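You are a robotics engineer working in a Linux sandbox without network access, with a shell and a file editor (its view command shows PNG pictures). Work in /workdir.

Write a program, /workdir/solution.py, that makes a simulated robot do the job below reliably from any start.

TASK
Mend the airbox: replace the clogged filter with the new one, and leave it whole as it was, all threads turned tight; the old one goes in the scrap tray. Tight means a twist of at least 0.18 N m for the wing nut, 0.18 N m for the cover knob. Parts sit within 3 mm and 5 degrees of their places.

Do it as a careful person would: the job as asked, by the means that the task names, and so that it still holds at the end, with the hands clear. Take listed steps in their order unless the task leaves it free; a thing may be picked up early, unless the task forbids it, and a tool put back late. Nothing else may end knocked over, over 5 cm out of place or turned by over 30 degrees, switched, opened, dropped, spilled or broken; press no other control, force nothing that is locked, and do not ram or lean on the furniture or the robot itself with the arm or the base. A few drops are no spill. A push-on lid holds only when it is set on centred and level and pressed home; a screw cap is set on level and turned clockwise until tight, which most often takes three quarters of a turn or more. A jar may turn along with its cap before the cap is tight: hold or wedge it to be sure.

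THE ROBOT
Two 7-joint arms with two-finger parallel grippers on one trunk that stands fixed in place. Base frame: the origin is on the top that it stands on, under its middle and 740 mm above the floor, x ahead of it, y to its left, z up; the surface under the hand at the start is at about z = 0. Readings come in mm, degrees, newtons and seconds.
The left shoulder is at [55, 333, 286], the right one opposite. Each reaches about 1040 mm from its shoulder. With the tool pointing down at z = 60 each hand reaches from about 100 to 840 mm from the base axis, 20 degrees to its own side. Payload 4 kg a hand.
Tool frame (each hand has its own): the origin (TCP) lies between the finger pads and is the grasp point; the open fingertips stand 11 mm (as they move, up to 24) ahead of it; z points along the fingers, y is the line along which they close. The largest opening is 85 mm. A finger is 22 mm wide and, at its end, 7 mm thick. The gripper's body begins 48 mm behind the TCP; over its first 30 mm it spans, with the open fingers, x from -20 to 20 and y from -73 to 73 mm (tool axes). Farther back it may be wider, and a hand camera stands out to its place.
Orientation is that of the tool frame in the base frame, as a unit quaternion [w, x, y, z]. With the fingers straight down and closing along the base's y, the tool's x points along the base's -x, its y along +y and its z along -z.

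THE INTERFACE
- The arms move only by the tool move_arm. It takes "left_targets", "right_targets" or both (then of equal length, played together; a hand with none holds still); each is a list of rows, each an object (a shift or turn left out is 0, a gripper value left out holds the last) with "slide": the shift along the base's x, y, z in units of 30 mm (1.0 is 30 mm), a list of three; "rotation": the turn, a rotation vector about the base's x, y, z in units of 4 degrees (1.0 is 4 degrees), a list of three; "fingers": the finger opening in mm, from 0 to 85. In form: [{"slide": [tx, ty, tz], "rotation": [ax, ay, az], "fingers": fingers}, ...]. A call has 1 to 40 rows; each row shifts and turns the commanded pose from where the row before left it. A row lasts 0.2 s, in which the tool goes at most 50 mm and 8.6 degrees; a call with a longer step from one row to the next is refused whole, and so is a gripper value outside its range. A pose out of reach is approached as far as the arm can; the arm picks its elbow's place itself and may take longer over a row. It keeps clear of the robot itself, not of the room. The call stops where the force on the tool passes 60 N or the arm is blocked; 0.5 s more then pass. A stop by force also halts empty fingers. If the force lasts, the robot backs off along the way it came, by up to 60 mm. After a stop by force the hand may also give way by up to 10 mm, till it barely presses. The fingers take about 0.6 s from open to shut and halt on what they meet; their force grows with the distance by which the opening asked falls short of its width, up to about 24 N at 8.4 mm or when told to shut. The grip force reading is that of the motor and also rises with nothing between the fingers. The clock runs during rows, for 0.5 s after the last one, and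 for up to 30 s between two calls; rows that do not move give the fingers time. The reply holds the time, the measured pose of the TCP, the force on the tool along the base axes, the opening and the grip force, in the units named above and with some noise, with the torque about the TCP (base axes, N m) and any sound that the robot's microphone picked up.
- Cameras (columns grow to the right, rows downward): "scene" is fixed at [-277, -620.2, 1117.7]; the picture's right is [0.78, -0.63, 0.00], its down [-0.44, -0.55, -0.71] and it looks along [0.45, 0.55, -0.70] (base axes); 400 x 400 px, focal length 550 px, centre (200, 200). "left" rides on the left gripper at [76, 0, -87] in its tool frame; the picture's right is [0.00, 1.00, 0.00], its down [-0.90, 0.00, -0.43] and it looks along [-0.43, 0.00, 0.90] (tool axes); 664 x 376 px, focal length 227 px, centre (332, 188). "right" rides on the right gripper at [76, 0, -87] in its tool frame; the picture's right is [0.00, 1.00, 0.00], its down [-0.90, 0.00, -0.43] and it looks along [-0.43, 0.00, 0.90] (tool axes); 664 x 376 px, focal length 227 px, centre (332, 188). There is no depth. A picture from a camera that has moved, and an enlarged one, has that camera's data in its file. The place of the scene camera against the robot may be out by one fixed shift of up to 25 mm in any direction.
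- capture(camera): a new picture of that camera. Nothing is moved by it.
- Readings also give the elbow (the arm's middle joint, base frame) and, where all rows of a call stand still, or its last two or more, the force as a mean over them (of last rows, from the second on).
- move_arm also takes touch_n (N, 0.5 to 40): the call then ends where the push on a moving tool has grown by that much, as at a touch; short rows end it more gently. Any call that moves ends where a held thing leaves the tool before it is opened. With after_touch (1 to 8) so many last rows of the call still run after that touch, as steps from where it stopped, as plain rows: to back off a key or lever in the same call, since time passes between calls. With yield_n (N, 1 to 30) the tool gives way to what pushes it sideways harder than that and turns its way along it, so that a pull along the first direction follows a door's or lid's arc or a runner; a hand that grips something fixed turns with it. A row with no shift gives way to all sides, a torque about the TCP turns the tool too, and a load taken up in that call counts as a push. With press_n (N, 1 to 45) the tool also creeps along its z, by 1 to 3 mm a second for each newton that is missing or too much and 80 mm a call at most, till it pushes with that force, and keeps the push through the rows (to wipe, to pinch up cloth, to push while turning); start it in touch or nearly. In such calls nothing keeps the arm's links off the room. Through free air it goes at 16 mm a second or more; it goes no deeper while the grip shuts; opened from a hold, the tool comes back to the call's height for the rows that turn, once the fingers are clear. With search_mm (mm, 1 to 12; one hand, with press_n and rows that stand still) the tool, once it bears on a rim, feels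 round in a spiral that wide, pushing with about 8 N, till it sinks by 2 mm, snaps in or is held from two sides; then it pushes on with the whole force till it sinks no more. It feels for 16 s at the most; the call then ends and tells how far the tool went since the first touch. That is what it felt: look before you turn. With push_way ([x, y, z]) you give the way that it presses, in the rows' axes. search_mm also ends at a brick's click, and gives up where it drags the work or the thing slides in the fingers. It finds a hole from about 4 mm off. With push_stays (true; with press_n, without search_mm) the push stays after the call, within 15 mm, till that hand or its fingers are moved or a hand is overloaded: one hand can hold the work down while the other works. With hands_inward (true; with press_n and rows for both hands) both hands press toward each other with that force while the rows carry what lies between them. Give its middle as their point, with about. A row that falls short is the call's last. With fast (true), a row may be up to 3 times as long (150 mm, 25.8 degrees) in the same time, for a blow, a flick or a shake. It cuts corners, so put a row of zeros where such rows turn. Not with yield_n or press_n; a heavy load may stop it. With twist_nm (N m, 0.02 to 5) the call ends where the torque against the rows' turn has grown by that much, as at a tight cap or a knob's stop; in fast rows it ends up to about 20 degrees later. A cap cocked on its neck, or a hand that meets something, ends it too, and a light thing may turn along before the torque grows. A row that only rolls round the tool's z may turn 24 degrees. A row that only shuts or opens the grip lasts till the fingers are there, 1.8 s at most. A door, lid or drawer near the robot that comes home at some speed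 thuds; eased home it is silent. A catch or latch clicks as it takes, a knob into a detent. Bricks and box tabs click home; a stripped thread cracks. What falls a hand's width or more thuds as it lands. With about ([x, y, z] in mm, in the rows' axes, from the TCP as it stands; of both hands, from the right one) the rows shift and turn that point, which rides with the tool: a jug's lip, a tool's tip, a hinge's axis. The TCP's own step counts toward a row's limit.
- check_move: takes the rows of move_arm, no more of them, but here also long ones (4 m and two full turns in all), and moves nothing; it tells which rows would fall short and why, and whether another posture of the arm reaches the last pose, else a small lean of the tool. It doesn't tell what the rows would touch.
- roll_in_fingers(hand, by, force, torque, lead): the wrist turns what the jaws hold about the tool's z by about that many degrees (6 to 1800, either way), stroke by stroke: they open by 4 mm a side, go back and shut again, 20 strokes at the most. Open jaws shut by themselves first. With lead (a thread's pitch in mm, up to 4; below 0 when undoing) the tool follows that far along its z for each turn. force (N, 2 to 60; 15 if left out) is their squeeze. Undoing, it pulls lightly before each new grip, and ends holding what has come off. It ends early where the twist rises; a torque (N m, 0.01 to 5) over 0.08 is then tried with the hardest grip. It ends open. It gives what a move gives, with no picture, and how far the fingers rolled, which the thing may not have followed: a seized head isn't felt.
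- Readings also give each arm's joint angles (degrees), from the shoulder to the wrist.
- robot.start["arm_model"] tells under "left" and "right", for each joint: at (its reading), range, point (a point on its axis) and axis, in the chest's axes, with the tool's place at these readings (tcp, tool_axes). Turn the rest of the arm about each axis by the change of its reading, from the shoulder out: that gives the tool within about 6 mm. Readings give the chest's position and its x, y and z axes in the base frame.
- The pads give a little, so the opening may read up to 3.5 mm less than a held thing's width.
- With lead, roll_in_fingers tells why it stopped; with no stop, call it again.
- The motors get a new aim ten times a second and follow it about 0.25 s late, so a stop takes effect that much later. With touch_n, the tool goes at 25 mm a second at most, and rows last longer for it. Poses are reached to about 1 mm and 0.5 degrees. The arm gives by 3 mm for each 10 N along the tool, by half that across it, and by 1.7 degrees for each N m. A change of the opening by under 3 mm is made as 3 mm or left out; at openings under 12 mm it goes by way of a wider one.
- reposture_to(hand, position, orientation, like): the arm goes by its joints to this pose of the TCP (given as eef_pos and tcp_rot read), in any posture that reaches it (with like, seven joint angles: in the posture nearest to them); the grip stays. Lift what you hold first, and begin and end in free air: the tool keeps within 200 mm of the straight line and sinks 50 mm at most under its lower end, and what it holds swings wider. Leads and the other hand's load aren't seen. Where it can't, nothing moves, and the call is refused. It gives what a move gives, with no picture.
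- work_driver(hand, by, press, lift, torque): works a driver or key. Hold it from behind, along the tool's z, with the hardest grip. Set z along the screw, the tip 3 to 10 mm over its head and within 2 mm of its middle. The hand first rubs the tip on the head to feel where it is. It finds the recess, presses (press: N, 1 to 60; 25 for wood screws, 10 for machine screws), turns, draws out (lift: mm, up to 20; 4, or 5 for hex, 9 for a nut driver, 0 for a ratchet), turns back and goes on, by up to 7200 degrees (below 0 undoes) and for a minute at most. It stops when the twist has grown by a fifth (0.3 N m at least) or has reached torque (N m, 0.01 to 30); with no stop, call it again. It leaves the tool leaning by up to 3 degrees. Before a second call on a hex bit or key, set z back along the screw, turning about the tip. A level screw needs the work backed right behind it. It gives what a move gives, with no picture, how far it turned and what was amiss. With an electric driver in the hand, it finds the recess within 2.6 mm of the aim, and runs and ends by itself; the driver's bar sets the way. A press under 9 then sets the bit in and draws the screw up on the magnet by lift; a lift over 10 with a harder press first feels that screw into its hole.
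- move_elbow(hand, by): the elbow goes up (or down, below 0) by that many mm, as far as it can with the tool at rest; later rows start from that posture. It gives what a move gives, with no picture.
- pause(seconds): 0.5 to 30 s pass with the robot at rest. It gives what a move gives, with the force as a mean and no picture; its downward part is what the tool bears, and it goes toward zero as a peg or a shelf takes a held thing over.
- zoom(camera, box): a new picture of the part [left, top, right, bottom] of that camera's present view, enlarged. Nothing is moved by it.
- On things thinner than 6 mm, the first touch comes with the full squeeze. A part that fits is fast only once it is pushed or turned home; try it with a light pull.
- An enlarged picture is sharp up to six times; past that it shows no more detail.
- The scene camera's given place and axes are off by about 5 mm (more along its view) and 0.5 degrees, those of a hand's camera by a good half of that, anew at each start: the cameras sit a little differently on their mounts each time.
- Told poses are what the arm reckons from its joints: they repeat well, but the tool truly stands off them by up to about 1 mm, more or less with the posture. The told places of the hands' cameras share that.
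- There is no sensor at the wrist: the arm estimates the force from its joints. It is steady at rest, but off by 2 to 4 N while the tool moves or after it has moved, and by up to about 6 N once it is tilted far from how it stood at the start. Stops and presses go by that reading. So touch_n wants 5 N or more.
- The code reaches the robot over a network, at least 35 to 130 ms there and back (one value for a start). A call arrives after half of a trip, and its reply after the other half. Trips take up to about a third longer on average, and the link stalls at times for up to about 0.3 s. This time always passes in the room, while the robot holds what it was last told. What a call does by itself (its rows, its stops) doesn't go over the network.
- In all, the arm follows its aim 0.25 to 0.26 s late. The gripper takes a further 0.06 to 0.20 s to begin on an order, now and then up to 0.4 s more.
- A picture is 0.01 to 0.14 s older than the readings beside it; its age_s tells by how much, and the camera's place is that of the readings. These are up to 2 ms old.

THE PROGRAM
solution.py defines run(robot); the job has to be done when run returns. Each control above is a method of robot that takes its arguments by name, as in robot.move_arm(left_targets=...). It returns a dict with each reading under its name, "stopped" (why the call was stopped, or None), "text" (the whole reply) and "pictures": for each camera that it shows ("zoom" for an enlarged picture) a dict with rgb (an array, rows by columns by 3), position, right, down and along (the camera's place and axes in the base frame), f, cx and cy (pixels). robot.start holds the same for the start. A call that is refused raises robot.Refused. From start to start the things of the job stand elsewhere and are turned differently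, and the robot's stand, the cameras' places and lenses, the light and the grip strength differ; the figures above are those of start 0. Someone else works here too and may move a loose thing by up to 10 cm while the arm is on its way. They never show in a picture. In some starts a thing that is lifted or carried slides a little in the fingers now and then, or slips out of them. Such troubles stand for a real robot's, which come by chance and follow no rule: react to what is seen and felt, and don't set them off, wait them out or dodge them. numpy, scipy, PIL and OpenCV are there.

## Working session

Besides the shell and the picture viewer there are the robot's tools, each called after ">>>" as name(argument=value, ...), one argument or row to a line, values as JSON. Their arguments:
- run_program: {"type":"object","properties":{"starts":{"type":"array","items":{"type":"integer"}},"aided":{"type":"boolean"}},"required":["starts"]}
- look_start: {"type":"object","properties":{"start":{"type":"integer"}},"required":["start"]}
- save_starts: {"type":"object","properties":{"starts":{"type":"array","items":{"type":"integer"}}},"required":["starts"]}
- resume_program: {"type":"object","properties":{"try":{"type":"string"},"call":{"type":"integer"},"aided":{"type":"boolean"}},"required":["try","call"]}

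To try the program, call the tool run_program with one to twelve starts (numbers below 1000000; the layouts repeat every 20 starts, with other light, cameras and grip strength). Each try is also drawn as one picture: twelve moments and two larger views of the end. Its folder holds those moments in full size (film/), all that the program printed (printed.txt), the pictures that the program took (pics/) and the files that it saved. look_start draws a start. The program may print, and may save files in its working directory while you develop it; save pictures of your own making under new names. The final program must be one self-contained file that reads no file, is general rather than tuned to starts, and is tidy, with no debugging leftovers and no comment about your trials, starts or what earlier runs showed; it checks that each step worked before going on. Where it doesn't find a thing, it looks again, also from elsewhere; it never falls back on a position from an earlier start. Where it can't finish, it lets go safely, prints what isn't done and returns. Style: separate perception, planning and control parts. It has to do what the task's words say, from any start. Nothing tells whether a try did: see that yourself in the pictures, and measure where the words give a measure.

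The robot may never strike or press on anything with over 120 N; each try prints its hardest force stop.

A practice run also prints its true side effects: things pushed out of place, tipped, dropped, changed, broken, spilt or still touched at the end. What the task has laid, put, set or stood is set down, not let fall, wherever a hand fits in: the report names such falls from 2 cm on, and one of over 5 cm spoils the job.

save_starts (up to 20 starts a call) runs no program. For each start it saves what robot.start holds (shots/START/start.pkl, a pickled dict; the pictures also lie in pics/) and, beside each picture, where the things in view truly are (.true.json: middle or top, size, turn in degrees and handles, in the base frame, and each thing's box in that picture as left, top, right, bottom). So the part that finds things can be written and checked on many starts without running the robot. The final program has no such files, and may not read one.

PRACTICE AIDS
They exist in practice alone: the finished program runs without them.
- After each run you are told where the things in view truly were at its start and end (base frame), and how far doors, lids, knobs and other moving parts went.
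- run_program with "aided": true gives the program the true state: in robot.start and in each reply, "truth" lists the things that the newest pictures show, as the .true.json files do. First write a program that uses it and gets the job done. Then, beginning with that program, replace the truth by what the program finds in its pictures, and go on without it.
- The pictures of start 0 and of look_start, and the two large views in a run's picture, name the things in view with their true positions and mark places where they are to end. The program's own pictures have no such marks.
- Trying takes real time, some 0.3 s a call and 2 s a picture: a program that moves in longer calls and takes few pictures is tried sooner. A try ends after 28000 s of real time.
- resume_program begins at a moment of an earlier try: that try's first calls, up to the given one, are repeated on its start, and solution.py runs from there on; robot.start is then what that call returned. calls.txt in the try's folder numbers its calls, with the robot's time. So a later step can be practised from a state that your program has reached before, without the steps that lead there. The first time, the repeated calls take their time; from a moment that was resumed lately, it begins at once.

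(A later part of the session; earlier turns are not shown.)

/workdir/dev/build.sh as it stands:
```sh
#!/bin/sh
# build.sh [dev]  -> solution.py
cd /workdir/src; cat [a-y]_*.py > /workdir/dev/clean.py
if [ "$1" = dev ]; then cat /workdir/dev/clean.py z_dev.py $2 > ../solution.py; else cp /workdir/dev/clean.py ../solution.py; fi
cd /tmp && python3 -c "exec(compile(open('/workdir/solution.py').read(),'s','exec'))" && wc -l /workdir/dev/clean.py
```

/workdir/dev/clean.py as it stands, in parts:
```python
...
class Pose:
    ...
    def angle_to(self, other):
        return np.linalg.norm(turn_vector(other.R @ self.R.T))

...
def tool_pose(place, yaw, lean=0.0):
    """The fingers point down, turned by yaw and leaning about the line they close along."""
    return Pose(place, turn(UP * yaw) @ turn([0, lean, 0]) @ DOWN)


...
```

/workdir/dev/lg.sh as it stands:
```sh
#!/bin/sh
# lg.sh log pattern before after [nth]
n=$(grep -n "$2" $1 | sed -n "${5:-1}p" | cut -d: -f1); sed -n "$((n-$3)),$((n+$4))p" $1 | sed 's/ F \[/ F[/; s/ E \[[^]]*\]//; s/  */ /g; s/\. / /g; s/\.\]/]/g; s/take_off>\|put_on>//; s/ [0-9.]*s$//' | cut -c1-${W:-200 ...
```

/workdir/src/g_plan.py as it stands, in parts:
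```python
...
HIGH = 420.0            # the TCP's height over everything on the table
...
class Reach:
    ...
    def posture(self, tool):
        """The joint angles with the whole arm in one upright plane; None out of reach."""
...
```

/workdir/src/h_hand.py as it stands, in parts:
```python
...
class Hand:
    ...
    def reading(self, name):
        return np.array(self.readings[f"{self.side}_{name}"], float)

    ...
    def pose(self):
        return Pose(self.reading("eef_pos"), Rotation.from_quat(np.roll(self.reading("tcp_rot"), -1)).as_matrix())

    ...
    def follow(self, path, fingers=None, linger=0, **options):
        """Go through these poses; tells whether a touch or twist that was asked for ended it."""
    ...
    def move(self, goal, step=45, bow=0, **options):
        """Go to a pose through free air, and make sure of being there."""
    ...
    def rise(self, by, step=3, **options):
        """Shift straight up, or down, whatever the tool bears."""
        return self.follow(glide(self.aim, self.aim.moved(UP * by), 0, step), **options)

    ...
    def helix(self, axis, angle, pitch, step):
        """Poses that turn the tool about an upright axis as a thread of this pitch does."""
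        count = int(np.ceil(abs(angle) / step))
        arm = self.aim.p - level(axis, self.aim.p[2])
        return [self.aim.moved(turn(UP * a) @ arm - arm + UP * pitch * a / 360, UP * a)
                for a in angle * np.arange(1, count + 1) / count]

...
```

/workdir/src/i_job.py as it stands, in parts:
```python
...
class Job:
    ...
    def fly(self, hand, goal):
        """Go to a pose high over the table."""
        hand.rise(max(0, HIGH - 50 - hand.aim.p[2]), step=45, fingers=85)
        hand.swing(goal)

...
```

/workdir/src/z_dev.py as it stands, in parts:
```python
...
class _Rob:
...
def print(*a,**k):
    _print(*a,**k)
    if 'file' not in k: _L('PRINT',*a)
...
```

```bash
cd /workdir; for r in 015_start5 016_start19 022_start47 022_start54; do grep -m2 "leant" runs/$r/log.txt | cut -c1-330; echo; done; python3 - <<'E'
import re,glob,numpy as np
# extreme elbow positions in the rotated layouts, along the wall's normal
for f in sorted(glob.glob('runs/*/log.txt')):
    s=int(re.search(r'start(\d+)',f).group(1))
    if s%20 not in (6,17): continue
    best=(0,'')
    for l in open(f):
        m=re.search(r' r .* E \[([^\]]*)\]',l)
        if m:
            e=np.array(m.group(1).split(),float); d=(e[0]-e[1])*.7071
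            if d>best[0]: best=(d,l[:200].strip())
    print(f,best)
E
```

```text
#284 t460 l put_on>take_from_table>park>travel>move 17 [ 20.9 165.5 340.4] yaw 120 w 57.6 F [ 0.5 -0.3  0.5] Mz 0.11 J [ 41. -41. -10. -21.] the left upper arm leant on something, up to 27 N

#275 t436 r scrap>travel>move 30 [   3.2 -402.2  419.6] yaw -4 w 58.0 F [ 3.   1.4 -2. ] Mz 0.0 J [ 11. -67.   5. 104.  11. 117. 175.] E [-319. -410.  450.] the right upper arm leant on something, up to 20 N
#358 t652 r scrap>travel>move 27 [  25.8 -426.   420.6] yaw 9 w 57.6 F [ 5.3  3.2 -0.3] Mz -0.04 J [ 26. -68.   6. 104.  13. 117. 175.] E [-286. -507.  447.] the right upper arm leant on something, up to 10 N

#683 t1286 r fetch>take_loose>park>lower_onto>rise 2 [ 427.3 -224.3   52.6] yaw -61 w 34.4 F [-1.1 -0.8 -3.3] Mz -0.02 J [-51. 108. -89.  83.  36.  85.  92.] E [ 303. -651.  162.] the right forearm leant on something, up to 18 N

#666 t1004 r recover>take_loose>park>travel>move 19 [ 485.  -123.4   96.6] yaw -70 w 34.4 F [-2.2 -0.5 -2.7] Mz -0.08 J [-41.  93. -76.  86.  16.  62.  96.] E [ 370. -614.  272.] the right forearm leant on something, up to 5 N
#667 t1005 r recover>take_loose>park>travel>move 1 [ 485.2 -123.1   86.7] yaw -70 w 34.4 F [-2.6  0.5 -2. ] Mz -0.05 J [-41.  94. -75.  85.  17.  62.  97.] E [ 371. -613.  266.] the right forearm leant on something, up to 15 N

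runs/015_start6/log.txt (0, '')
runs/016_start17/log.txt (np.float64(562.1445), '#276 t425 r scrap>travel>move 4 [476.2  61.2 113. ] yaw -61 w 58.0 F [-1.6  2.  -0.3] Mz -0.03 J [ -1.  68. -72.  80.  44.  62.  54.] E [ 446. -349.  452.]')
runs/017_start17/log.txt (np.float64(354.2571), '#568 t848 r put_on>take_from_table>grasp>feel_down>rise 11 [440.8 188.8  91.4] yaw -45 w 75.7 F [-1.2 -0.1  1.8] Mz 0.26 J [ 34.  67. -57.  54.  51.  79.  57.] E [ 383. -118.  453.]')
runs/018_start26/log.txt (np.float64(439.8162), '#115 t183 r take_off>park>travel>move 8 [280.   50.2 177.2] yaw -24 w 34.5 F [ 0.6 -0.9  0.5] Mz 0.02 J [ 17.  53. -81.  98.  53.  78.  48.] E [ 379. -243.  547.]')
runs/021_start46/log.txt (np.float64(478.70669999999996), '#271 t408 r fetch>locate>inspect>travel>move 9 [320.2 -31.1 127.1] yaw -46 w 46.0 F [-2.1 -0.7  0. ] Mz -0.06 J [  5.  47. -71. 110.  52.  62.  35.] E [ 365. -312.  576.]')
runs/022_start46/log.txt (np.float64(577.7007), '#415 t678 r let_go>withdraw>feel_down>rise 36 [240.2  12.9  27.9] yaw -37 w 24.0 F [-0.1 -1.7  1. ] Mz -0.21 J [ -4.  71. -66. 115.  45.  37.  62.] E [ 454. -363.  431.] the right upper arm leant on s')
```

```bash
cd /workdir; ls -d runs/020* runs/018*; python3 - <<'E'
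import re,glob,numpy as np
f=sorted(glob.glob('runs/018*/log.txt'))[0]
print(f)
last=None
for l in open(f):
    m=re.match(r'#(\d+) t(\d+) r (\S+) .*?\[([^\]]*)\] yaw (\S+).* J \[([^\]]*)\] E \[([^\]]*)\]',l)
    if m:
        J=np.array(m.group(6).split(),float)
        if last is None or abs(J[2]-last[2])>12:
            print(m.group(1),m.group(3)[-40:],m.group(4),m.group(5),J.astype(int),m.group(7)); last=J
E
```

```text
runs/018_start20
runs/018_start21
runs/018_start22
runs/018_start23
runs/018_start24
runs/018_start26
runs/020_start20
runs/020_start22
runs/020_start23
runs/020_start27
runs/020_start28
runs/020_start29
runs/020_start30
runs/020_start31
runs/018_start20/log.txt
8 survey>fly>rise 375.9   2.9 369.9 0 [ 45  20  -1  70   0  90 133]  165. -231.  681.
17 measure>travel>move 249.4 152.4 288.7 39 [ 50  34 -33  69  18  83 138]  212. -156.  638.
21 measure>travel>move 250.  151.5 194.4 -91 [68 34 -1 81  1 65 20]  152. -116.  636.
23 measure>travel>move 250.  151.2 194.4 179 [ 81  34  22  82 -13  66 -59] 101. -95. 632.
25 measure>travel>move 249.8 151.  290.1 119 [  89   32   38   71  -19   83 -114]   70. -102.  640.
31 e_off>take_from_stud>unscrew>regrip>roll 250.  149.8 178.9 162 [ 64  35  -7  82   5  63 -90]  170. -116.  631.
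35 take_off>take_from_stud>unscrew>roll 249.6 149.7 153.7 -18 [ 33  59 -76  84  58  81  51]  365. -141.  506.
38 e_off>take_from_stud>unscrew>regrip>roll 249.6 150.9 154.1 162 [ 98  44  53  86 -37  68 -56]  27. -35. 584.
41 take_off>take_from_stud>unscrew>roll 249.8 149.8 155.6 -17 [ 34  59 -76  84  58  81  52]  365. -141.  506.
44 e_off>take_from_stud>unscrew>regrip>roll 250.  150.2 156.1 163 [ 98  44  53  86 -36  68 -56]  27. -37. 586.
47 take_off>take_from_stud>unscrew>roll 249.5 149.8 156.2 -17 [ 33  60 -77  84  58  82  52]  365. -141.  505.
50 e_off>take_from_stud>unscrew>regrip>roll 251.1 149.6 156.6 164 [ 98  44  52  86 -36  68 -56]  29. -37. 586.
53 take_off>take_from_stud>unscrew>roll 248.7 149.9 156.1 -16 [ 33  60 -77  84  58  82  52]  366. -141.  505.
56 e_off>take_from_stud>unscrew>regrip>roll 249.5 150.4 157.  164 [ 98  44  52  86 -36  68 -56]  28. -37. 586.
59 take_off>take_from_stud>unscrew>roll 249.6 149.7 157.6 -16 [ 33  60 -77  84  58  82  53]  367. -142.  504.
62 e_off>take_from_stud>unscrew>regrip>roll 249.7 150.1 157.7 165 [ 98  44  52  86 -36  68 -55]  29. -38. 587.
65 take_off>take_from_stud>unscrew>roll 250.  149.5 158.6 -15 [ 33  60 -77  84  58  82  54]  366. -142.  505.
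68 e_off>take_from_stud>unscrew>regrip>roll 250.3 149.3 158.8 165 [ 98  43  52  86 -36  68 -54]  30. -39. 589.
71 take_off>take_from_stud>unscrew>roll 249.8 149.7 158.2 -15 [ 33  60 -77  84  58  82  54]  366. -141.  504.
74 e_off>take_from_stud>unscrew>regrip>roll 249.2 150.4 159.3 166 [ 98  43  52  86 -35  68 -54]  29. -39. 588.
77 take_off>take_from_stud>unscrew>roll 250.1 149.7 159.5 -13 [ 33  60 -77  84  58  82  56]  366. -142.  505.
82 e_off>take_from_stud>unscrew>regrip>roll 249.5 150.4 160.  166 [101  47  62  86 -42  72 -48]   7. -23. 569.
85 take_off>take_from_stud>unscrew>roll 249.8 149.6 160.1 -13 [ 35  55 -69  84  51  77  60]  345. -145.  535.
90 e_off>take_from_stud>unscrew>regrip>roll 249.8 150.9 160.1 166 [104  51  70  86 -49  77 -44] -13.  -6. 544.
93 take_off>take_from_stud>unscrew>roll 249.5 149.6 159.8 -14 [ 37  50 -61  84  45  72  64]  320. -144.  560.
98 e_off>take_from_stud>unscrew>regrip>roll 250.1 150.6 160.6 166 [104  51  70  86 -48  77 -44] -12.  -6. 545.
101 take_off>take_from_stud>unscrew>roll 249.4 149.9 161.1 -13 [ 37  50 -61  84  45  72  64]  320. -145.  560.
106 e_off>take_from_stud>unscrew>regrip>roll 250.2 150.6 161.7 169 [104  51  70  86 -48  77 -42] -12.  -8. 547.
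109 take_off>take_from_stud>unscrew>roll 250.  150.1 161.7 -11 [ 37  50 -61  83  44  73  66]  322. -145.  558.
119 let_go>withdraw>rise 220.1 -10.2 200.4 -11 [ 12  34 -75 110  36  65  67]  284. -291.  640.
134 take_off>locate>inspect>travel>move 195.4 150.5 152.4 0 [ 63  46 -49  94  64  78  45] 202. -66. 581.
141 take_off>locate>travel>move 219.8 -10.3 259.8 134 [  57   14  -17  102   14   71 -125]  118. -251.  695.
150 take_off>locate>inspect>travel>move 250.9 151.6 166.7 -21 [ 37  50 -62  82  45  74  56]  321. -143.  558.
157 take_off>park>travel>move 200.   -8.  235.2 -21 [ 12  31 -79 107  32  70  57]  268. -296.  650.
160 take_off>park>lower_onto>rise 199.2  -8.8 121.6 -21 [ 23  39 -65 118  45  53  46]  303. -239.  618.
171 e_off>take_from_stud>unscrew>regrip>roll 250.4 150.6 166.2 89 [ 105   53   74   86  -51   80 -119] -20.  -1. 536.
175 take_off>take_from_stud>unscrew>roll 250.1 150.  124.4 -90 [ 37  53 -60  86  48  69 -15]  331. -134.  541.
181 take_off>take_from_stud>unscrew>roll 249.6 148.8 124.6 66 [ 33  68 -85  86  68  87 130]  393. -130.  447.
184 e_off>take_from_stud>unscrew>regrip>roll 250.7 150.2 125.5 -113 [ 91  42  39  88 -29  60  22]  61. -43. 594.
187 take_off>take_from_stud>unscrew>roll 250.3 150.1 126.3 67 [ 32  68 -85  86  68  87 131]  394. -130.  446.
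190 e_off>take_from_stud>unscrew>regrip>roll 250.  150.2 124.2 -127 [ 98  47  52  88 -39  65  16]  27. -23. 571.
193 take_off>take_from_stud>unscrew>roll 250.3 150.  126.  53 [ 34  62 -75  86  60  78 121]  371. -136.  492.
196 e_off>take_from_stud>unscrew>regrip>roll 250.3 150.6 125.5 -134 [102  51  63  89 -47  70  15]  -0.  -5. 546.
199 take_off>take_from_stud>unscrew>roll 250.  149.7 126.  46 [ 36  56 -65  86  52  72 118]  346. -137.  528.
202 e_off>take_from_stud>unscrew>regrip>roll 250.2 150.5 125.6 -141 [104  55  71  89 -54  75  12] -18.  11. 521.
205 take_off>take_from_stud>unscrew>roll 249.7 149.5 126.4 39 [ 38  52 -57  86  46  68 116]  321. -134.  551.
208 e_off>take_from_stud>unscrew>regrip>roll 250.5 149.6 126.8 -143 [ 98  46  53  89 -40  65   1]  27. -24. 573.
211 take_off>take_from_stud>unscrew>roll 250.3 150.  128.9 37 [ 34  61 -74  85  59  79 105]  370. -136.  495.
214 e_off>take_from_stud>unscrew>regrip>roll 250.4 150.5 128.  -153 [102  51  64  88 -48  71  -4]  -1.  -3. 544.
217 take_off>take_from_stud>unscrew>roll 249.6 149.7 128.2 28 [ 36  55 -64  86  51  72 101]  342. -136.  531.
220 e_off>take_from_stud>unscrew>regrip>roll 249.9 150.5 128.1 -157 [105  55  71  89 -53  75  -3] -19.  10. 522.
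223 take_off>take_from_stud>unscrew>roll 249.6 149.7 129.7 24 [ 38  51 -57  86  45  68 101]  320. -135.  554.
226 e_off>take_from_stud>unscrew>regrip>roll 250.3 149.9 129.8 -158 [101  49  60  88 -44  69 -11]   8. -12. 557.
229 take_off>take_from_stud>unscrew>roll 249.9 149.6 130.6 23 [ 35  57 -68  85  54  75  94]  352. -137.  519.
232 e_off>take_from_stud>unscrew>regrip>roll 251.5 149.6 129.8 -161 [104  54  69  88 -51  74  -9] -13.   5. 530.
235 take_off>take_from_stud>unscrew>roll 250.2 149.7 130.6 19 [ 38  52 -59  86  47  69  95]  326. -136.  548.
238 e_off>take_from_stud>unscrew>regrip>roll 250.1 150.5 130.7 -163 [105  55  71  89 -53  75 -10] -18.   7. 525.
241 take_off>take_from_stud>unscrew>roll 249.8 149.9 131.1 18 [ 38  51 -57  85  45  68  95]  321. -135.  553.
246 e_off>take_from_stud>unscrew>regrip>roll 250.5 150.2 131.7 -163 [ 99  47  55  88 -41  67 -19]  20. -21. 569.
249 take_off>take_from_stud>unscrew>roll 250.1 149.5 131.9 17 [ 34  59 -72  86  57  77  86]  364. -138.  506.
255 take_off>park>travel>move 380.5 110.2 171.6 -73 [ 27  50 -56  76  41  75  24]  351. -193.  558.
275 take_off>park>travel>move 320.   10.  172.7 -21 [ 10  46 -73 100  47  71  63]  357. -288.  582.
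283 take_off>locate>inspect>travel>move 312.3  25.3 125.3 138 [ 13  40 -33 103 -13  47 -73]  323. -278.  610.
289 scrap>locate>inspect>travel>move 251.  149.9 165.5 -21 [ 35  54 -68  83  50  77  53]  340. -145.  540.
291 scrap>take_from_stud>grasp>travel>move 246.5 151.5 128.2 -30 [ 57  55 -51  79  59  87  33] 252. -46. 530.
304 scrap>lower_onto>feel_down>rise  373.8 -225.8   54.3 -105 [  9  46 -37 111  45  63   0]  358. -289.  580.
320 put_on>slip_on>travel>move 249.  150.4 194.9 -21 [ 36  49 -64  81  44  77  57]  316. -152.  568.
333 put_on>locate>inspect>travel>move 313.9  27.6 143.3 135 [ 16  36 -27 104 -20  48 -70]  294. -269.  630.
344 put_on>take_loose>park>travel>move 386.  251.4  91.1 -73 [ 50  65  22  92  70 -80 -30] 312. -44. 463.
354 on>take_loose>locate>inspect>travel>move 382.9 266.9 137.2 -73 [  77   67   59   39  128  -91 -117] 158.  46. 447.
```

```bash
cd /workdir; cat > src/zz_elbow.txt <<'E'

def run(robot):
    job=Job(_Rob(robot)); h=job.worker
    print(robot.start['arm_model']['right']['range'])
    job.fly(h,tool_pose((300,0,HIGH-50),-90))
    for goal in (tool_pose((300,0,300),0),tool_pose((400,-200,300),-150),tool_pose((300,200,300),-20),tool_pose((420,-200,330),-90,60),tool_pose((300,100,300),120)):
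        try: h.move(goal)
        except Mishap as m: print(m)
        a=h.pose; t=h.readings['time_s']; print('before',h.reading('joint angles'),h.reading('elbow'),np.round(h.reach.posture(goal)))
        r=robot.move_elbow(hand='right',by=300); h.readings.update(r)
        print(' after',h.reading('joint angles'),h.reading('elbow'),h.pose.p-a.p,round(h.pose.angle_to(a),2),round(r['time_s']-t,1),[l for l in r['text'].split('\n') if not l.startswith(('left','right','chest','time_s'))])
        h.rise(1); print('  then',h.pose.p-goal.p)
E
dev/build.sh dev zz_elbow.txt
```

```text
1816 /workdir/dev/clean.py
```

>>> run_program(
  starts=[0],
  aided=true,
)

```text
start 0: the program ran to its end; ended at 39 s after 17 calls; force stops 0; side effects: none; picture: runs/023_start0/film.png
truly, at the start (base frame, mm): new filter middle [425.0, 236.0, 25.0], turned -55.0 degrees; airbox cover middle [250.0, 150.0, 80.0], turned -90.0 degrees; cover knob middle [250.0, 150.0, 136.0], turned -90.0 degrees; scrap tray top [370.0, -230.0, 4.0], turned -90.0 degrees; leaflet middle [612.0, 242.0, 133.0], turned -89.0 degrees; ball bearing middle [290.0, -90.0, 7.0], turned -85.0 degrees
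truly, at the end (base frame, mm): new filter middle [425.0, 236.0, 25.0], turned -55.0 degrees; airbox cover middle [250.0, 150.0, 80.0], turned -90.0 degrees; cover knob middle [250.0, 150.0, 136.0], turned -90.0 degrees; scrap tray top [370.0, -230.0, 4.0], turned -90.0 degrees; ball bearing middle [290.0, -90.0, 7.0], turned -85.0 degrees; leaflet middle [612.0, 242.0, 133.0], turned -89.0 degrees; scrap tray middle [370.0, -230.0, 15.0], turned -90.0 degrees
[[-175.0, 175.0], [-126.0, 126.0], [-175.0, 175.0], [2.0, 145.0], [-175.0, 175.0], [-117.0, 117.0], [-175.0, 175.0]]
before [ 42.9  15.2 -14.1  90.9   3.7  74.4 122.3] [ 142.9 -260.   692.1] [ 55.  15.   0.  91.   0.  75. 125.]
 after [ 42.9  15.2 -14.1  90.7   3.7  74.6 122.2] [ 142.9 -260.   692.1] [0.7 0.2 1. ] 0.23 0.9 []
  then [ 0.1 -0.1 -0.3]
before [30.8  8.5 12.  98.6 -2.1 73.  11.6] [ 117.8 -301.9  702. ] [22.  8.  0. 99.  0. 73.  8.]
 after [30.9  8.5 11.9 98.7 -2.  72.9 11.7] [ 116.9 -302.   702.1] [-0.1  0.7 -0.1] 0.27 0.8 []
  then [0.4 0.5 1.3]
before [ 58.5  40.9 -17.3  49.9  11.3  90.7  88.3] [208.2 -99.  605. ] [66. 40.  0. 50.  0. 90. 94.]
 after [ 58.5  40.7 -17.3  50.2  11.2  90.4  88.1] [ 207.9 -100.1  605.9] [-0.1  0.   0.2] 0.35 0.9 []
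  then [ 0.3 -0.5  0.2]
before [-27.   20.   -7.6 109.3 -52.9  83.6 132. ] [ 185.2 -400.   680.9] [-21.  19.   0. 110.   0.  85. 111.]
 after [-26.9  20.   -7.6 109.3 -52.9  83.6 132. ] [ 185.2 -400.   680.9] [0.4 0.4 0.1] 0.16 0.8 []
  then [1.1 0.6 0.3]
before [-83.6 -51.  -87.9  72.2 -52.3 102.6 -79.2] [ 11.9  -2.1 545.9] [  61.   26.    0.   74.    0.   80. -121.]
 after [-115.8  -26.3 -169.8   73.6   -4.2   80.6 -114.3] [ 124.9 -154.   662.8] [ 0.3 -0.3  0.1] 0.15 3.4 []
  then [2.1 0.3 1.8]
```

```bash
cd /workdir; cat > src/zz_elbow.txt <<'E'

def run(robot):
    job=Job(_Rob(robot)); h=job.worker
    def show(s,t): print(s,h.reading('joint angles').round(),h.reading('elbow').round(),(h.pose.p-h.aim.p).round(1),round(h.readings['time_s']-t,1))
    for step in (8,10,12,15,20):
        job.fly(h,tool_pose((250,150,HIGH-50),-20)); h.rise(-170,45); show('start',0)
        for a in (-180,180,-180,180):
            t=h.readings['time_s']; h.follow(h.helix(h.aim.p,a,0,step)); show('%d %d'%(step,a),t)
    t=h.readings['time_s']; h.readings.update(robot.move_elbow(hand='right',by=300)); show('elbow',t)
E
dev/build.sh dev zz_elbow.txt
```

```text
1816 /workdir/dev/clean.py
```

>>> run_program(
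  starts=[0],
  aided=true,
)

```text
start 0: the program ran to its end; ended at 101 s after 36 calls; force stops 0; side effects: none; picture: runs/024_start0/film.png
truly, at the start (base frame, mm): new filter middle [425.0, 236.0, 25.0], turned -55.0 degrees; airbox cover middle [250.0, 150.0, 80.0], turned -90.0 degrees; cover knob middle [250.0, 150.0, 136.0], turned -90.0 degrees; scrap tray top [370.0, -230.0, 4.0], turned -90.0 degrees; leaflet middle [612.0, 242.0, 133.0], turned -89.0 degrees; ball bearing middle [290.0, -90.0, 7.0], turned -85.0 degrees
truly, at the end (base frame, mm): new filter middle [425.0, 236.0, 25.0], turned -55.0 degrees; airbox cover middle [250.0, 150.0, 80.0], turned -90.0 degrees; cover knob middle [250.0, 150.0, 136.0], turned -90.0 degrees; scrap tray top [370.0, -230.0, 4.0], turned -90.0 degrees; ball bearing middle [290.0, -90.0, 7.0], turned -85.0 degrees; leaflet middle [612.0, 242.0, 133.0], turned -89.0 degrees; scrap tray middle [370.0, -230.0, 15.0], turned -90.0 degrees
start [69. 33.  1. 81. -0. 66. 92.] [ 148. -119.  639.] [ 0.5  0.3 -0.1] 5.3
8 -180 [ 95.  38.  46.  82. -28.  71. -66.] [ 46. -66. 613.] [ 0.4  0.4 -0.5] 5.1
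8 180 [68. 33.  0. 81. -0. 66. 92.] [ 149. -118.  638.] [ 1.3  0.1 -0.5] 5.2
8 -180 [ 95.  38.  46.  82. -28.  71. -65.] [ 46. -66. 613.] [ 1.   0.2 -0.7] 5.1
8 180 [69. 33.  1. 81. -0. 66. 92.] [ 148. -118.  638.] [ 1.  0. -1.] 5.2
start [68. 33. -1. 81.  1. 66. 91.] [ 152. -119.  638.] [-0.6 -0.7 -1.3] 29.4
10 -180 [ 94.  38.  44.  82. -26.  70. -67.] [ 51. -70. 617.] [-1.4  0.  -0.6] 4.2
10 180 [68. 33. -1. 81.  0. 66. 92.] [ 152. -119.  638.] [-0.4 -0.3 -0.4] 4.1
10 -180 [ 93.  38.  43.  82. -26.  70. -67.] [ 54. -71. 617.] [-0.9 -0.4 -1.1] 4.3
10 180 [67. 33. -2. 81.  1. 66. 90.] [ 154. -121.  639.] [-1.1 -0.6 -0.9] 4.2
start [68. 33.  0. 81. -0. 66. 92.] [ 149. -118.  638.] [ 0.1 -0.2 -0.4] 49.8
12 -180 [ 95.  38.  46.  83. -28.  71. -66.] [ 46. -68. 615.] [-0.3 -0.6  0. ] 3.5
12 180 [69. 33.  1. 81. -0. 66. 92.] [ 148. -118.  639.] [-0.3 -0.1 -0.1] 3.7
12 -180 [ 95.  38.  46.  82. -28.  71. -66.] [ 45. -66. 613.] [-0.1  0.2  0. ] 3.6
12 180 [69. 33.  1. 81. -1. 66. 92.] [ 147. -117.  639.] [ 0.1  0.  -0.1] 3.6
start [68. 33. -1. 81.  1. 66. 91.] [ 152. -119.  638.] [ 0.   0.3 -0.1] 67.7
15 -180 [ 96.  39.  50.  83. -31.  72. -64.] [ 38. -61. 609.] [0.2 0.4 0.5] 3.4
15 180 [ 40.  44. -53.  80.  35.  74.  65.] [ 284. -151.  594.] [0.2 0.8 0.9] 3.1
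15 -180 [ 99.  41.  56.  82. -35.  74. -60.] [ 24. -50. 598.] [-0.6  0.3  0.2] 3.1
15 180 [ 40.  44. -55.  80.  37.  74.  64.] [ 289. -152.  591.] [-0.4  0.6  0. ] 3.1
start [69. 33.  2. 81. -1. 66. 92.] [ 146. -118.  639.] [ 0.2  0.5 -0.2] 86.7
20 -180 [106.  52.  79.  83. -51.  85. -49.] [-24.  -4. 538.] [ 0.2  0.7 -0.2] 3.2
20 180 [ 40.  44. -54.  80.  36.  74.  64.] [ 287. -153.  593.] [0.3 0.7 0.6] 2.7
20 -180 [106.  52.  79.  83. -51.  86. -49.] [-23.  -4. 539.] [-0.6  0.6  0.5] 2.8
20 180 [ 40.  44. -54.  80.  36.  74.  64.] [ 287. -152.  592.] [0.7 0.7 0.3] 2.9
elbow [64. 33. -8. 81.  5. 66. 88.] [ 168. -126.  638.] [0.2 0.7 0.4] 2.3
```

```bash
cd /workdir; cat dev/dr.sh; W=170 dev/dr.sh 022_start40 1 | head -90
```

```text
#!/bin/sh
# dr.sh run n : brief trace of the nth drop
awk -v n=$2 '/^DROP/{k++} k==n+1' /workdir/runs/$1/log.txt | grep "see_in_hand\|see_resting\|PRINT\|close>\|DROP\|FOUND\|release\|stopped" | grep -v "on_level\|let_go" | sed 's/ F \[.*J/ J/; s/ E \[[^]]*\]//; s/  */ /g; s/\. / /g; s/recover>//; s/take_loose>//; s/locate>inspect>//; s/ col [0-9.]*//;s/recognise//; s/fit_resting//; s/ [0-9.]*s$//; s/_close>close>fingers 3/CLOSE/; s/stopped in.*//; s/lower_onto>//; s/\.0\b//g' | cut -c1-${W:-150}
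DROP cover knob [360 370 115.3] 45
 v214  see_resting cover knob met 0.64 [354.74 228.77 11.19] tilt 179.2 spin -3 T [355, 229, 12] [0, 23] -137 180
FOUND cover knob [354.53 228.84 11.68] tilt 179
#676 t1439 r grasp>close>fingers 3 [357.5 228.7 24.8] yaw -173 w 34.6 J [ 56 65 -6 50 -2 71 -51.] 
 v215  see_in_hand cover knob met [0.46, 0.46, 0.46] [355.18 228.98 34.18] tilt 179.5 spin 59 T [356, 229, 23] [12, 35] -137 180
 v217  park>see_in_hand cover knob met [0.52, 0.51, 0.52] [192.87 -20.48 48.92] tilt 99.1 spin -125 T [200, -30, 47] [21, 74] -155 99
#685 t1452 r park>feel_down>rise 10 [192.2 -20.1 24.7] yaw 127 w 34.6 J [ 101 74 12 80 22 90 -158.] 
#688 t1455 r park>release>fingers 3 [192.4 -20 23.9] yaw 127 w 54.7 J [ 101 73 12 80 22 90 -158.] 
PRINT cover knob: the right arm did not get where it was sent
PRINT cover knob: the right arm did not get where it was sent
 v219  see_resting cover knob met 0.68 [194.76 -17.11 14.82] tilt 52.6 spin -30 T [195, -17, 14] [-13, 41] -114 53
FOUND cover knob [194.77 -17.45 14.11] tilt 53
#714 t1498 r grasp>close>fingers 3 [196.6 -21.1 31.2] yaw 132 w 36.5 J [ 75 34 12 127 -19 20 -95.] 
 v220  see_in_hand cover knob met [0.76, 0.75, 0.74] [187.24 -10.78 19.21] tilt 52.5 spin -31 T [194, -17, 26] [0, 53] -115 52
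 v222  park>see_in_hand cover knob met [0.78, 0.79, 0.78] [198.77 -29.55 28.93] tilt 0.4 spin -31 T [199, -29, 40] [29, 52] -103 1
#721 t1506 r park>feel_down>rise 11 [192.7 -21.2 25.7] yaw 132 w 36.5 J [ 101 60 13 96 22 69 -155.] 
#724 t1510 r park>release>fingers 3 [192.8 -21.3 25.6] yaw 132 w 54.1 J [ 101 60 13 96 22 69 -155.] 
 v224  see_resting cover knob met 0.64 [199.15 -29.71 11.73] tilt 0 spin 5 T [200, -30, 12] [0, 23] -103 0
#734 t1525 r grasp>close>fingers 3 [199.1 -29.2 29.6] yaw -103 w 34.6 J [ 71 33 8 128 -13 19 25.] 
 v226  park>see_in_hand cover knob met [0.64, 0.63, 0.63] [179.33 -10.59 29.31] tilt 0.3 spin 5 T [180, -10, 41] [29, 52] -103 0
#740 t1531 r park>feel_down>rise 11 [179.8 -8.2 29.6] yaw -103 w 34.6 J [ 76 34 9 126 -15 21 22.] 
#743 t1534 r park>release>fingers 3 [180 -9.3 29.5] yaw -103 w 54.4 J [ 76 34 9 126 -15 21 22.] 
 v227  see_resting cover knob met 0.65 [179.21 -9.81 11.38] tilt 0 spin 5 T [180, -10, 12] [0, 23] -103 0
PRINT 1 cover knob OK [179, 53]
 v229  fetch>see_resting retainer met 0.69 [300.97 10.84 6.09] tilt 0 spin -0 T [301, 11, 6] [0, 11] -90 0
#752 t1543 r fetch>grasp>close>fingers 3 [300.7 10.7 29 ] yaw -90 w 24 J [ 59 39 7 112 -9 29 44.] 
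```

```bash
cd /workdir; W=150 dev/dr.sh 022_start40 0 | head -48; echo; W=150 dev/dr.sh 022_start51 3 | head -40
```

```text
DROP wing nut [400 -30 118.89] 45
 v067  see_resting wing nut met 0.46 [330.49 -7.54 6.55] tilt 96.6 spin -11 T [330, -7, 7] [-4, 18] -26 96
FOUND wing nut [330.65 -7.6 6.94] tilt 97
#305 t516 r drag_out>feel_down>rise 7 [333.4 -2.4 39.5] yaw -135 w 0 J [ 19 50 -49 108 52 48 -51.] 
 v069  see_resting wing nut met 0 NONE T [328, -7, 7] [-6, 20] -27 97
 v073  see_resting wing nut met 0.6 [326.95 -6.94 8.19] tilt 96.4 spin -43 T [328, -7, 7] [-6, 20] -27 97
#327 t558 r drag_out>feel_down>rise 7 [330.2 -2.2 39.4] yaw -135 w 0 J [ 19 50 -50 109 53 47 -53.] 
 v075  see_resting wing nut met 0 NONE T [326, -11, 6] [-6, 19] -26 113
 v079  see_resting wing nut met 0.61 [327.01 -11.87 6.84] tilt 113.1 spin -33 T [326, -11, 6] [-6, 19] -26 113
#348 t602 r drag_out>feel_down>rise 7 [330.5 -5.2 40.6] yaw -135 w 0 J [ 22 47 -42 110 46 42 -47.] 
 v081  see_resting wing nut met 0 NONE T [328, -10, 7] [-6, 20] -30 97
 v085  see_resting wing nut met 0.62 [327.32 -10.41 7.59] tilt 96.4 spin -45 T [328, -10, 7] [-6, 20] -30 97
#367 t641 r drag_out>feel_down>rise 8 [330.3 -5.6 39.3] yaw -135 w 0 J [ 23 46 -41 110 45 41 -46.] 
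 v087  see_resting wing nut met 0 NONE T [329, -11, 7] [-6, 20] -31 97
 v104  see_resting wing nut met 0.61 [328.19 -11.43 7.41] tilt 96.6 spin -46 T [329, -11, 7] [-6, 20] -31 97
#400 t752 r drag_out>feel_down>rise 7 [331.5 -5.3 39.4] yaw -135 w 0 J [ 21 48 -45 109 49 45 -48.] 
 v106  see_resting wing nut met 0 NONE T [331, -16, 7] [-6, 20] -32 97
 v111  see_resting wing nut met 0.61 [330.45 -16.18 7.61] tilt 96.5 spin -47 T [331, -16, 7] [-6, 20] -32 97
#420 t797 r drag_out>feel_down>rise 7 [333.8 -10.7 39.4] yaw -135 w 0 J [ 20 48 -44 110 48 44 -47.] 
 v113  see_resting wing nut met 0 NONE T [330, -20, 7] [-6, 20] -31 97
 v118  see_resting wing nut met 0.61 [329.77 -19.89 7.29] tilt 96.6 spin -46 T [330, -20, 7] [-6, 20] -31 97
PRINT wing nut: it could not be got hold of from above
 v120  see_resting wing nut met 0.62 [329.98 -20.69 8.73] tilt 96 spin -49 T [330, -20, 7] [-6, 20] -31 97
FOUND wing nut [329.82 -20.48 7.42] tilt 96
#446 t859 r drag_out>feel_down>rise 7 [327 -15.4 39.3] yaw -135 w 0 J [ 20 47 -44 112 49 43 -50.] 
 v122  see_resting wing nut met 0 NONE T [337, -35, 6] [-6, 18] -39 118
 v126  see_resting wing nut met 0.58 [336.66 -35.55 6.57] tilt 118.3 spin -40 T [337, -35, 6] [-6, 18] -39 118
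#466 t901 r drag_out>feel_down>rise 7 [339.7 -30.4 41.1] yaw -135 w 0 J [ 17 47 -45 112 49 43 -47.] 
 v128  see_resting wing nut met 0 NONE T [334, -34, 7] [-6, 20] -41 97
 v143  see_resting wing nut met 0.63 [334.65 -34.6 7 ] tilt 96.3 spin -27 T [334, -34, 7] [-6, 20] -41 97
#497 t997 r drag_out>feel_down>rise 8 [337.4 -30.8 39.2] yaw -135 w 0 J [ 17 47 -45 112 50 43 -48.] 
 v145  see_resting wing nut met 0 NONE T [336, -37, 7] [-6, 20] -37 97
 v149  see_resting wing nut met 0.55 [334.93 -37.05 7.78] tilt 96.7 spin -53 T [336, -37, 7] [-6, 20] -37 97
#517 t1041 r drag_out>feel_down>rise 7 [338.6 -31.9 39.4] yaw -135 w 0 J [ 15 49 -50 112 54 46 -51.] 
 v151  see_resting wing nut met 0 NONE T [350, -31, 10] [0, 19] -137 0
 v192  see_resting wing nut met 0.69 [349.28 -31.69 9.47] tilt 0 spin 42 T [350, -31, 10] [0, 19] -137 0
#578 t1257 r drag_out>feel_down>rise 8 [348.8 -31.1 42.1] yaw -135 w 0 J [ 44 37 -2 112 3 31 -4.] 
 v194  see_resting wing nut met 0.01 [398.84 -44.72 10.69] tilt 0 spin 170 T [378, -45, 7] [-6, 20] -122 97
 v198  see_resting wing nut met 0.67 [377.97 -45.62 6.72] tilt 96.3 spin 39 T [378, -45, 7] [-6, 20] -122 97
#600 t1297 r grasp>close>fingers 3 [379.5 -45.3 25.3] yaw 145 w 36.8 J [ 38 42 5 107 -22 37 -51.] 
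 v199  see_in_hand wing nut met [0.65, 0.66, 0.6] [370.57 -40.25 20.59] tilt 97.4 spin 43 T [378, -45, 19] [6, 32] -122 97
 v201  park>see_in_hand wing nut met [0.72, 0.73, 0.72] [403.74 -30.66 31.16] tilt 18.6 spin -137 T [401, -29, 40] [27, 53] 44 18
#608 t1311 r park>feel_down>rise 11 [416 -38.6 18.5] yaw -35 w 36.8 J [ 6 79 -14 64 148 -91 -34.] 
#611 t1314 r park>release>fingers 3 [415.8 -38.8 18.1] yaw -35 w 53.1 J [ 6 78 -14 64 148 -91 -34.] 
 v203  see_resting wing nut met 0.69 [402.52 -31 9.66] tilt 0 spin 40 T [403, -30, 10] [0, 19] 41 0
PRINT wing nut: it could not be got hold of from above
 v205  see_resting wing nut met 0.72 [401.66 -30.27 9.52] tilt 0 spin 41 T [403, -30, 10] [0, 19] 41 0
FOUND wing nut [401.67 -30.26 9.5 ] tilt 0

DROP wing nut [300 30 161.87] -30
 v095  see_resting wing nut met 0.51 [317.19 -52.41 6.31] tilt 118.3 spin -88 T [317, -53, 6] [-6, 18] -89 118
FOUND wing nut [317.2 -52.57 6 ] tilt 118
#419 t688 r drag_out>feel_down>rise 7 [323.3 -52.4 41.5] yaw -135 w 0 J [ 16 45 -46 117 52 40 -50.] 
 v097  see_resting wing nut met 0 NONE T [335, -63, 11] [-1, 22] -143 8
 v137  see_resting wing nut met 0.63 [335.2 -62.56 10.17] tilt 7.4 spin 38 T [335, -63, 11] [-1, 22] -143 8
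 v139  see_resting wing nut met 0 NONE T [341, -73, 7] [-6, 20] -122 97
 v143  see_resting wing nut met 0.65 [341.57 -72.11 6.59] tilt 96.8 spin 40 T [341, -73, 7] [-6, 20] -122 97
#499 t922 r drag_out>feel_down>rise 8 [336.7 -73.8 38.9] yaw -135 w 0 J [ 18 40 -34 118 41 34 -38.] 
 v145  see_resting wing nut met 0 NONE T [342, -75, 6] [-6, 18] -119 118
 v149  see_resting wing nut met 0.54 [342.95 -74.11 6.27] tilt 118.3 spin 60 T [342, -75, 6] [-6, 18] -119 118
#520 t962 r drag_out>feel_down>rise 7 [338.5 -71.8 41.1] yaw -135 w 0 J [ 19 40 -33 118 39 34 -35.] 
 v151  see_resting wing nut met 0 NONE T [343, -75, 6] [-6, 18] -120 118
 v155  see_resting wing nut met 0.54 [343.85 -74.21 6.41] tilt 118.3 spin 59 T [343, -75, 6] [-6, 18] -120 118
#540 t1007 r drag_out>feel_down>rise 8 [339.7 -71.7 41.1] yaw -135 w 0 J [ 20 40 -32 118 39 33 -35.] 
 v157  see_resting wing nut met 0 NONE T [343, -75, 6] [-6, 18] -120 118
 v161  see_resting wing nut met 0.54 [344.01 -74.3 6.29] tilt 118.3 spin 59 T [343, -75, 6] [-6, 18] -120 118
#561 t1055 r drag_out>feel_down>rise 7 [339.4 -72.4 40.9] yaw -135 w 0 J [ 20 39 -31 118 37 32 -33.] 
 v163  see_resting wing nut met 0 NONE T [344, -75, 6] [-6, 18] -120 118
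 v167  see_resting wing nut met 0.53 [344.03 -74.41 6.23] tilt 118.2 spin 59 T [344, -75, 6] [-6, 18] -120 118
PRINT wing nut: it could not be got hold of from above
 v169  see_resting wing nut met 0.6 [344.15 -74.51 5.83] tilt 118.4 spin 59 T [344, -75, 6] [-6, 18] -120 118
FOUND wing nut [344.22 -74.39 5.96] tilt 118
#591 t1116 r drag_out>feel_down>rise 8 [340.1 -71.4 41 ] yaw -150 w 0 J [ 23 39 -28 118 34 32 -45.] 
 v171  see_resting wing nut met 0 NONE T [359, -79, 6] [-6, 18] -114 118
 v175  see_resting wing nut met 0.54 [359.64 -78.05 6.22] tilt 118.3 spin -113 T [359, -79, 6] [-6, 18] -114 118
#613 t1164 r drag_out>feel_down>rise 7 [371.5 -81.4 39.9] yaw 165 w 0 J [ 14 44 -24 105 8 44 -55.] 
 v177  see_resting wing nut met 0 NONE T [376, -78, 10] [0, 19] -79 0
 v210  see_resting wing nut met 0.72 [376.35 -77.16 9.72] tilt 0 spin 102 T [376, -78, 10] [0, 19] -79 0
#665 t1335 r grasp>close>fingers 3 [378.1 -86 27.4] yaw -78 w 14.4 J [-13 52 -46 121 35 17 50.] 
 v211  see_in_hand wing nut met [0.69, 0.69, 0.68] [376.45 -76.88 12.61] tilt 0.6 spin 102 T [376, -77, 22] [12, 32] -79 0
 v213  park>see_in_hand wing nut met [0.7, 0.7, 0.7] [441.48 -70.72 30.72] tilt 0.5 spin 102 T [441, -71, 40] [31, 50] -79 0
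#673 t1344 r park>feel_down>rise 11 [442.5 -79.5 27.3] yaw -78 w 14.4 J [-15 57 -50 109 33 28 55.] 
#676 t1347 r park>release>fingers 3 [442.6 -79.6 26.6] yaw -78 w 45.9 J [-15 57 -50 109 33 27 55.] 
 v215  see_resting wing nut met 0.7 [441.21 -70.45 9.74] tilt 0 spin 102 T [441, -71, 10] [0, 19] -79 0
#685 t1361 r grasp>close>fingers 3 [441 -70.4 26.7] yaw 101 w 14.8 J [ 48 44 22 104 -25 37 -91.] 
 v217  park>see_in_hand wing nut met [0.75, 0.74, 0.38] [480.22 -30.22 29.7 ] tilt 0.2 spin 132 T [480, -31, 39] [30, 49] -49 0
#691 t1368 r park>feel_down>rise 11 [479.6 -30.1 26.8] yaw 131 w 14.8 J [ 44 48 15 92 -16 42 -71.] 
#694 t1371 r park>release>fingers 3 [479.7 -30 26.8] yaw 131 w 45.5 J [ 44 48 15 92 -16 42 -71.] 
 v218  see_resting wing nut met 0.72 [479.88 -30.17 9.47] tilt 0 spin 132 T [480, -30, 10] [0, 19] -49 0
```

```bash
cd /workdir; W=170 dev/dr.sh 022_start51 5 | head -16; echo; W=170 dev/dr.sh 022_start43 0 | head -20; W=220 dev/lg.sh runs/022_start43/log.txt "met something" 8 0
```

```text
DROP cover knob [200 30 131.79] 0
 v297  see_resting cover knob met 0.23 [240.18 179.06 95.48] tilt 0 spin 22 T [192, -4, 22] [-3, 46] 179 126
 v299  see_resting cover knob met 0.23 [233.56 182.29 107.88] tilt 88.8 spin 39 T [192, -4, 22] [-3, 46] 179 126
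PRINT cover knob: it is nowhere to be seen
 v367  see_resting cover knob met 0.24 [234.76 182.16 99.64] tilt 53.6 spin 99 T [192, -4, 22] [-3, 46] 179 126
 v369  see_resting cover knob met 0.24 [235.89 187.14 105.81] tilt 49.3 spin 98 T [192, -4, 22] [-3, 46] 179 126
PRINT cover knob: it is nowhere to be seen
 v431  see_resting cover knob met 0.21 [262.11 191.65 109.23] tilt 87 spin -156 T [192, -4, 22] [-3, 46] 179 126
 v433  see_resting cover knob met 0.21 [248.66 196.51 96.55] tilt 51.8 spin -46 T [192, -4, 22] [-3, 46] 179 126
 v435  see_resting cover knob met 0.33 [292.8 101.45 16.94] tilt 89.6 spin 19 T [192, -4, 22] [-3, 46] 179 126
FOUND cover knob [292.79 101.8 17.76] tilt 90
 v437  see_resting cover knob met 0.01 [364.89 108.49 12.18] tilt 179.4 spin -153 T [192, -4, 22] [-3, 46] 179 126
 v503  see_resting cover knob met 0.16 [293.6 119.3 13.59] tilt 52.3 spin -83 T [192, -4, 22] [-3, 46] 179 126
 v505  see_resting cover knob met 0.16 [281.2 95.69 13.5 ] tilt 51.1 spin 6 T [192, -4, 22] [-3, 46] 179 126
PRINT cover knob: it is nowhere to be seen
 v572  see_resting cover knob met 0.28 [284.92 319.32 18.49] tilt 91.5 spin 106 T [192, -4, 22] [-3, 46] 179 126

DROP wing nut [220 -30 164.29] 30
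 v057  see_resting wing nut met 0.4 [287.76 2.76 8.33] tilt 97.3 spin -152 T [287, 3, 7] [-6, 20] 44 97
FOUND wing nut [287.26 2.58 6.9 ] tilt 97
#291 t449 r grasp>travel>feel_down>rise 14 [285.8 3.7 79.9] yaw -48 w 52.8 J [ 46 36 -24 109 33 46 41.] 
PRINT wing nut: the hand met something on its way down
 v059  see_resting wing nut met 0.42 [287.7 2.61 8.05] tilt 97.7 spin -152 T [287, 3, 7] [-6, 20] 44 97
FOUND wing nut [287.29 2.45 6.89] tilt 98
#305 t473 r grasp>travel>feel_down>rise 14 [286.7 4.2 79.1] yaw 132 w 53.1 J [ 77 34 20 110 -2 40 -107.] 
PRINT wing nut: the hand met something on its way down
 v061  see_resting wing nut met 0.4 [287.93 2.57 8.36] tilt 97.5 spin -152 T [287, 3, 7] [-6, 20] 44 97
FOUND wing nut [287.41 2.36 6.9 ] tilt 97
#321 t506 r grasp>travel>feel_down>rise 14 [285.2 4.7 77.4] yaw -48 w 53.1 J [ 37 41 -40 109 45 52 29.] 
PRINT wing nut: the hand met something on its way down
 v063  see_resting wing nut met 0.41 [287.82 2.59 8.12] tilt 97.6 spin -152 T [287, 3, 7] [-6, 20] 44 97
FOUND wing nut [287.39 2.42 6.89] tilt 98
#334 t527 r grasp>feel_down>rise 24 [287.5 3.1 83.2] yaw -138 w 31.2 J [ 40 34 -23 112 20 38 -33.] 
PRINT wing nut: the fingers met something on their way down
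 v065  see_resting wing nut met 0.13 [289.31 3.69 8.76] tilt 95.9 spin -155 T [287, 3, 7] [-6, 20] 44 97
 v069  see_resting wing nut met 0.25 [289.29 3.73 9.25] tilt 95.3 spin -153 T [287, 3, 7] [-6, 20] 44 97
 v110  see_resting wing nut met 0.08 [287.93 -0.8 6.98] tilt 117.8 spin -120 T [287, 3, 7] [-6, 20] 44 97
 v057 fit_resting recover>locate>inspect>see_resting wing nut met 0.4 [287.76 2.76 8.33] tilt 97.3 spin -152 col 0.35 T [287.0, 3.0, 7.0] [-6.0, 20.0] 44.0 97
 v057 on_level recover>locate>inspect>see_resting wing nut met [0.49] [293.52 -4.46 8.11] tilt 97.3 spin -152 col 0.35 T [287.0, 3.0, 7.0] [-6.0, 20.0] 44.0 97
FOUND wing nut [287.26 2.58 6.9 ] tilt 97
#289 t442 r recover>take_loose>grasp>travel>rise 1 [285.9 2.7 120.9] yaw -153 w 45.9 F[ 0.2 -0.3 -0.8] Mz -0.25 J [ 53 27 -4 111 3 42 -31] 
#290 t446 r recover>take_loose>grasp>travel>move 15 [286.2 4.2 120.6] yaw -48 w 52.8 F[0.4 1.5 0.2] Mz -0.05 J [ 44 32 -27 107 29 52 45] 
#291 t449 r recover>take_loose>grasp>travel>feel_down>rise 14 [285.8 3.7 79.9] yaw -48 w 52.8 F[-1 0.6 1.4] Mz -0.06 J [ 46 36 -24 109 33 46 41] stopped in row 13 (right hand): the force on the tool changed by as much as
#292 t450 r recover>take_loose>grasp>travel>feel_down>rise 1 [285.9 4.3 79.4] yaw -48 w 53.1 F[-1.5 0.7 3.7] Mz -0.06 J [ 46 36 -24 109 33 46 40] 
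#293 t451 r recover>take_loose>grasp>travel>feel_down>rise 1 [286.2 3.4 79.5] yaw -48 w 52.8 F[-0.6 1.3 1 ] Mz -0.05 J [ 46 36 -24 110 33 46 41] 
PRINT wing nut: the hand met something on its way down
```

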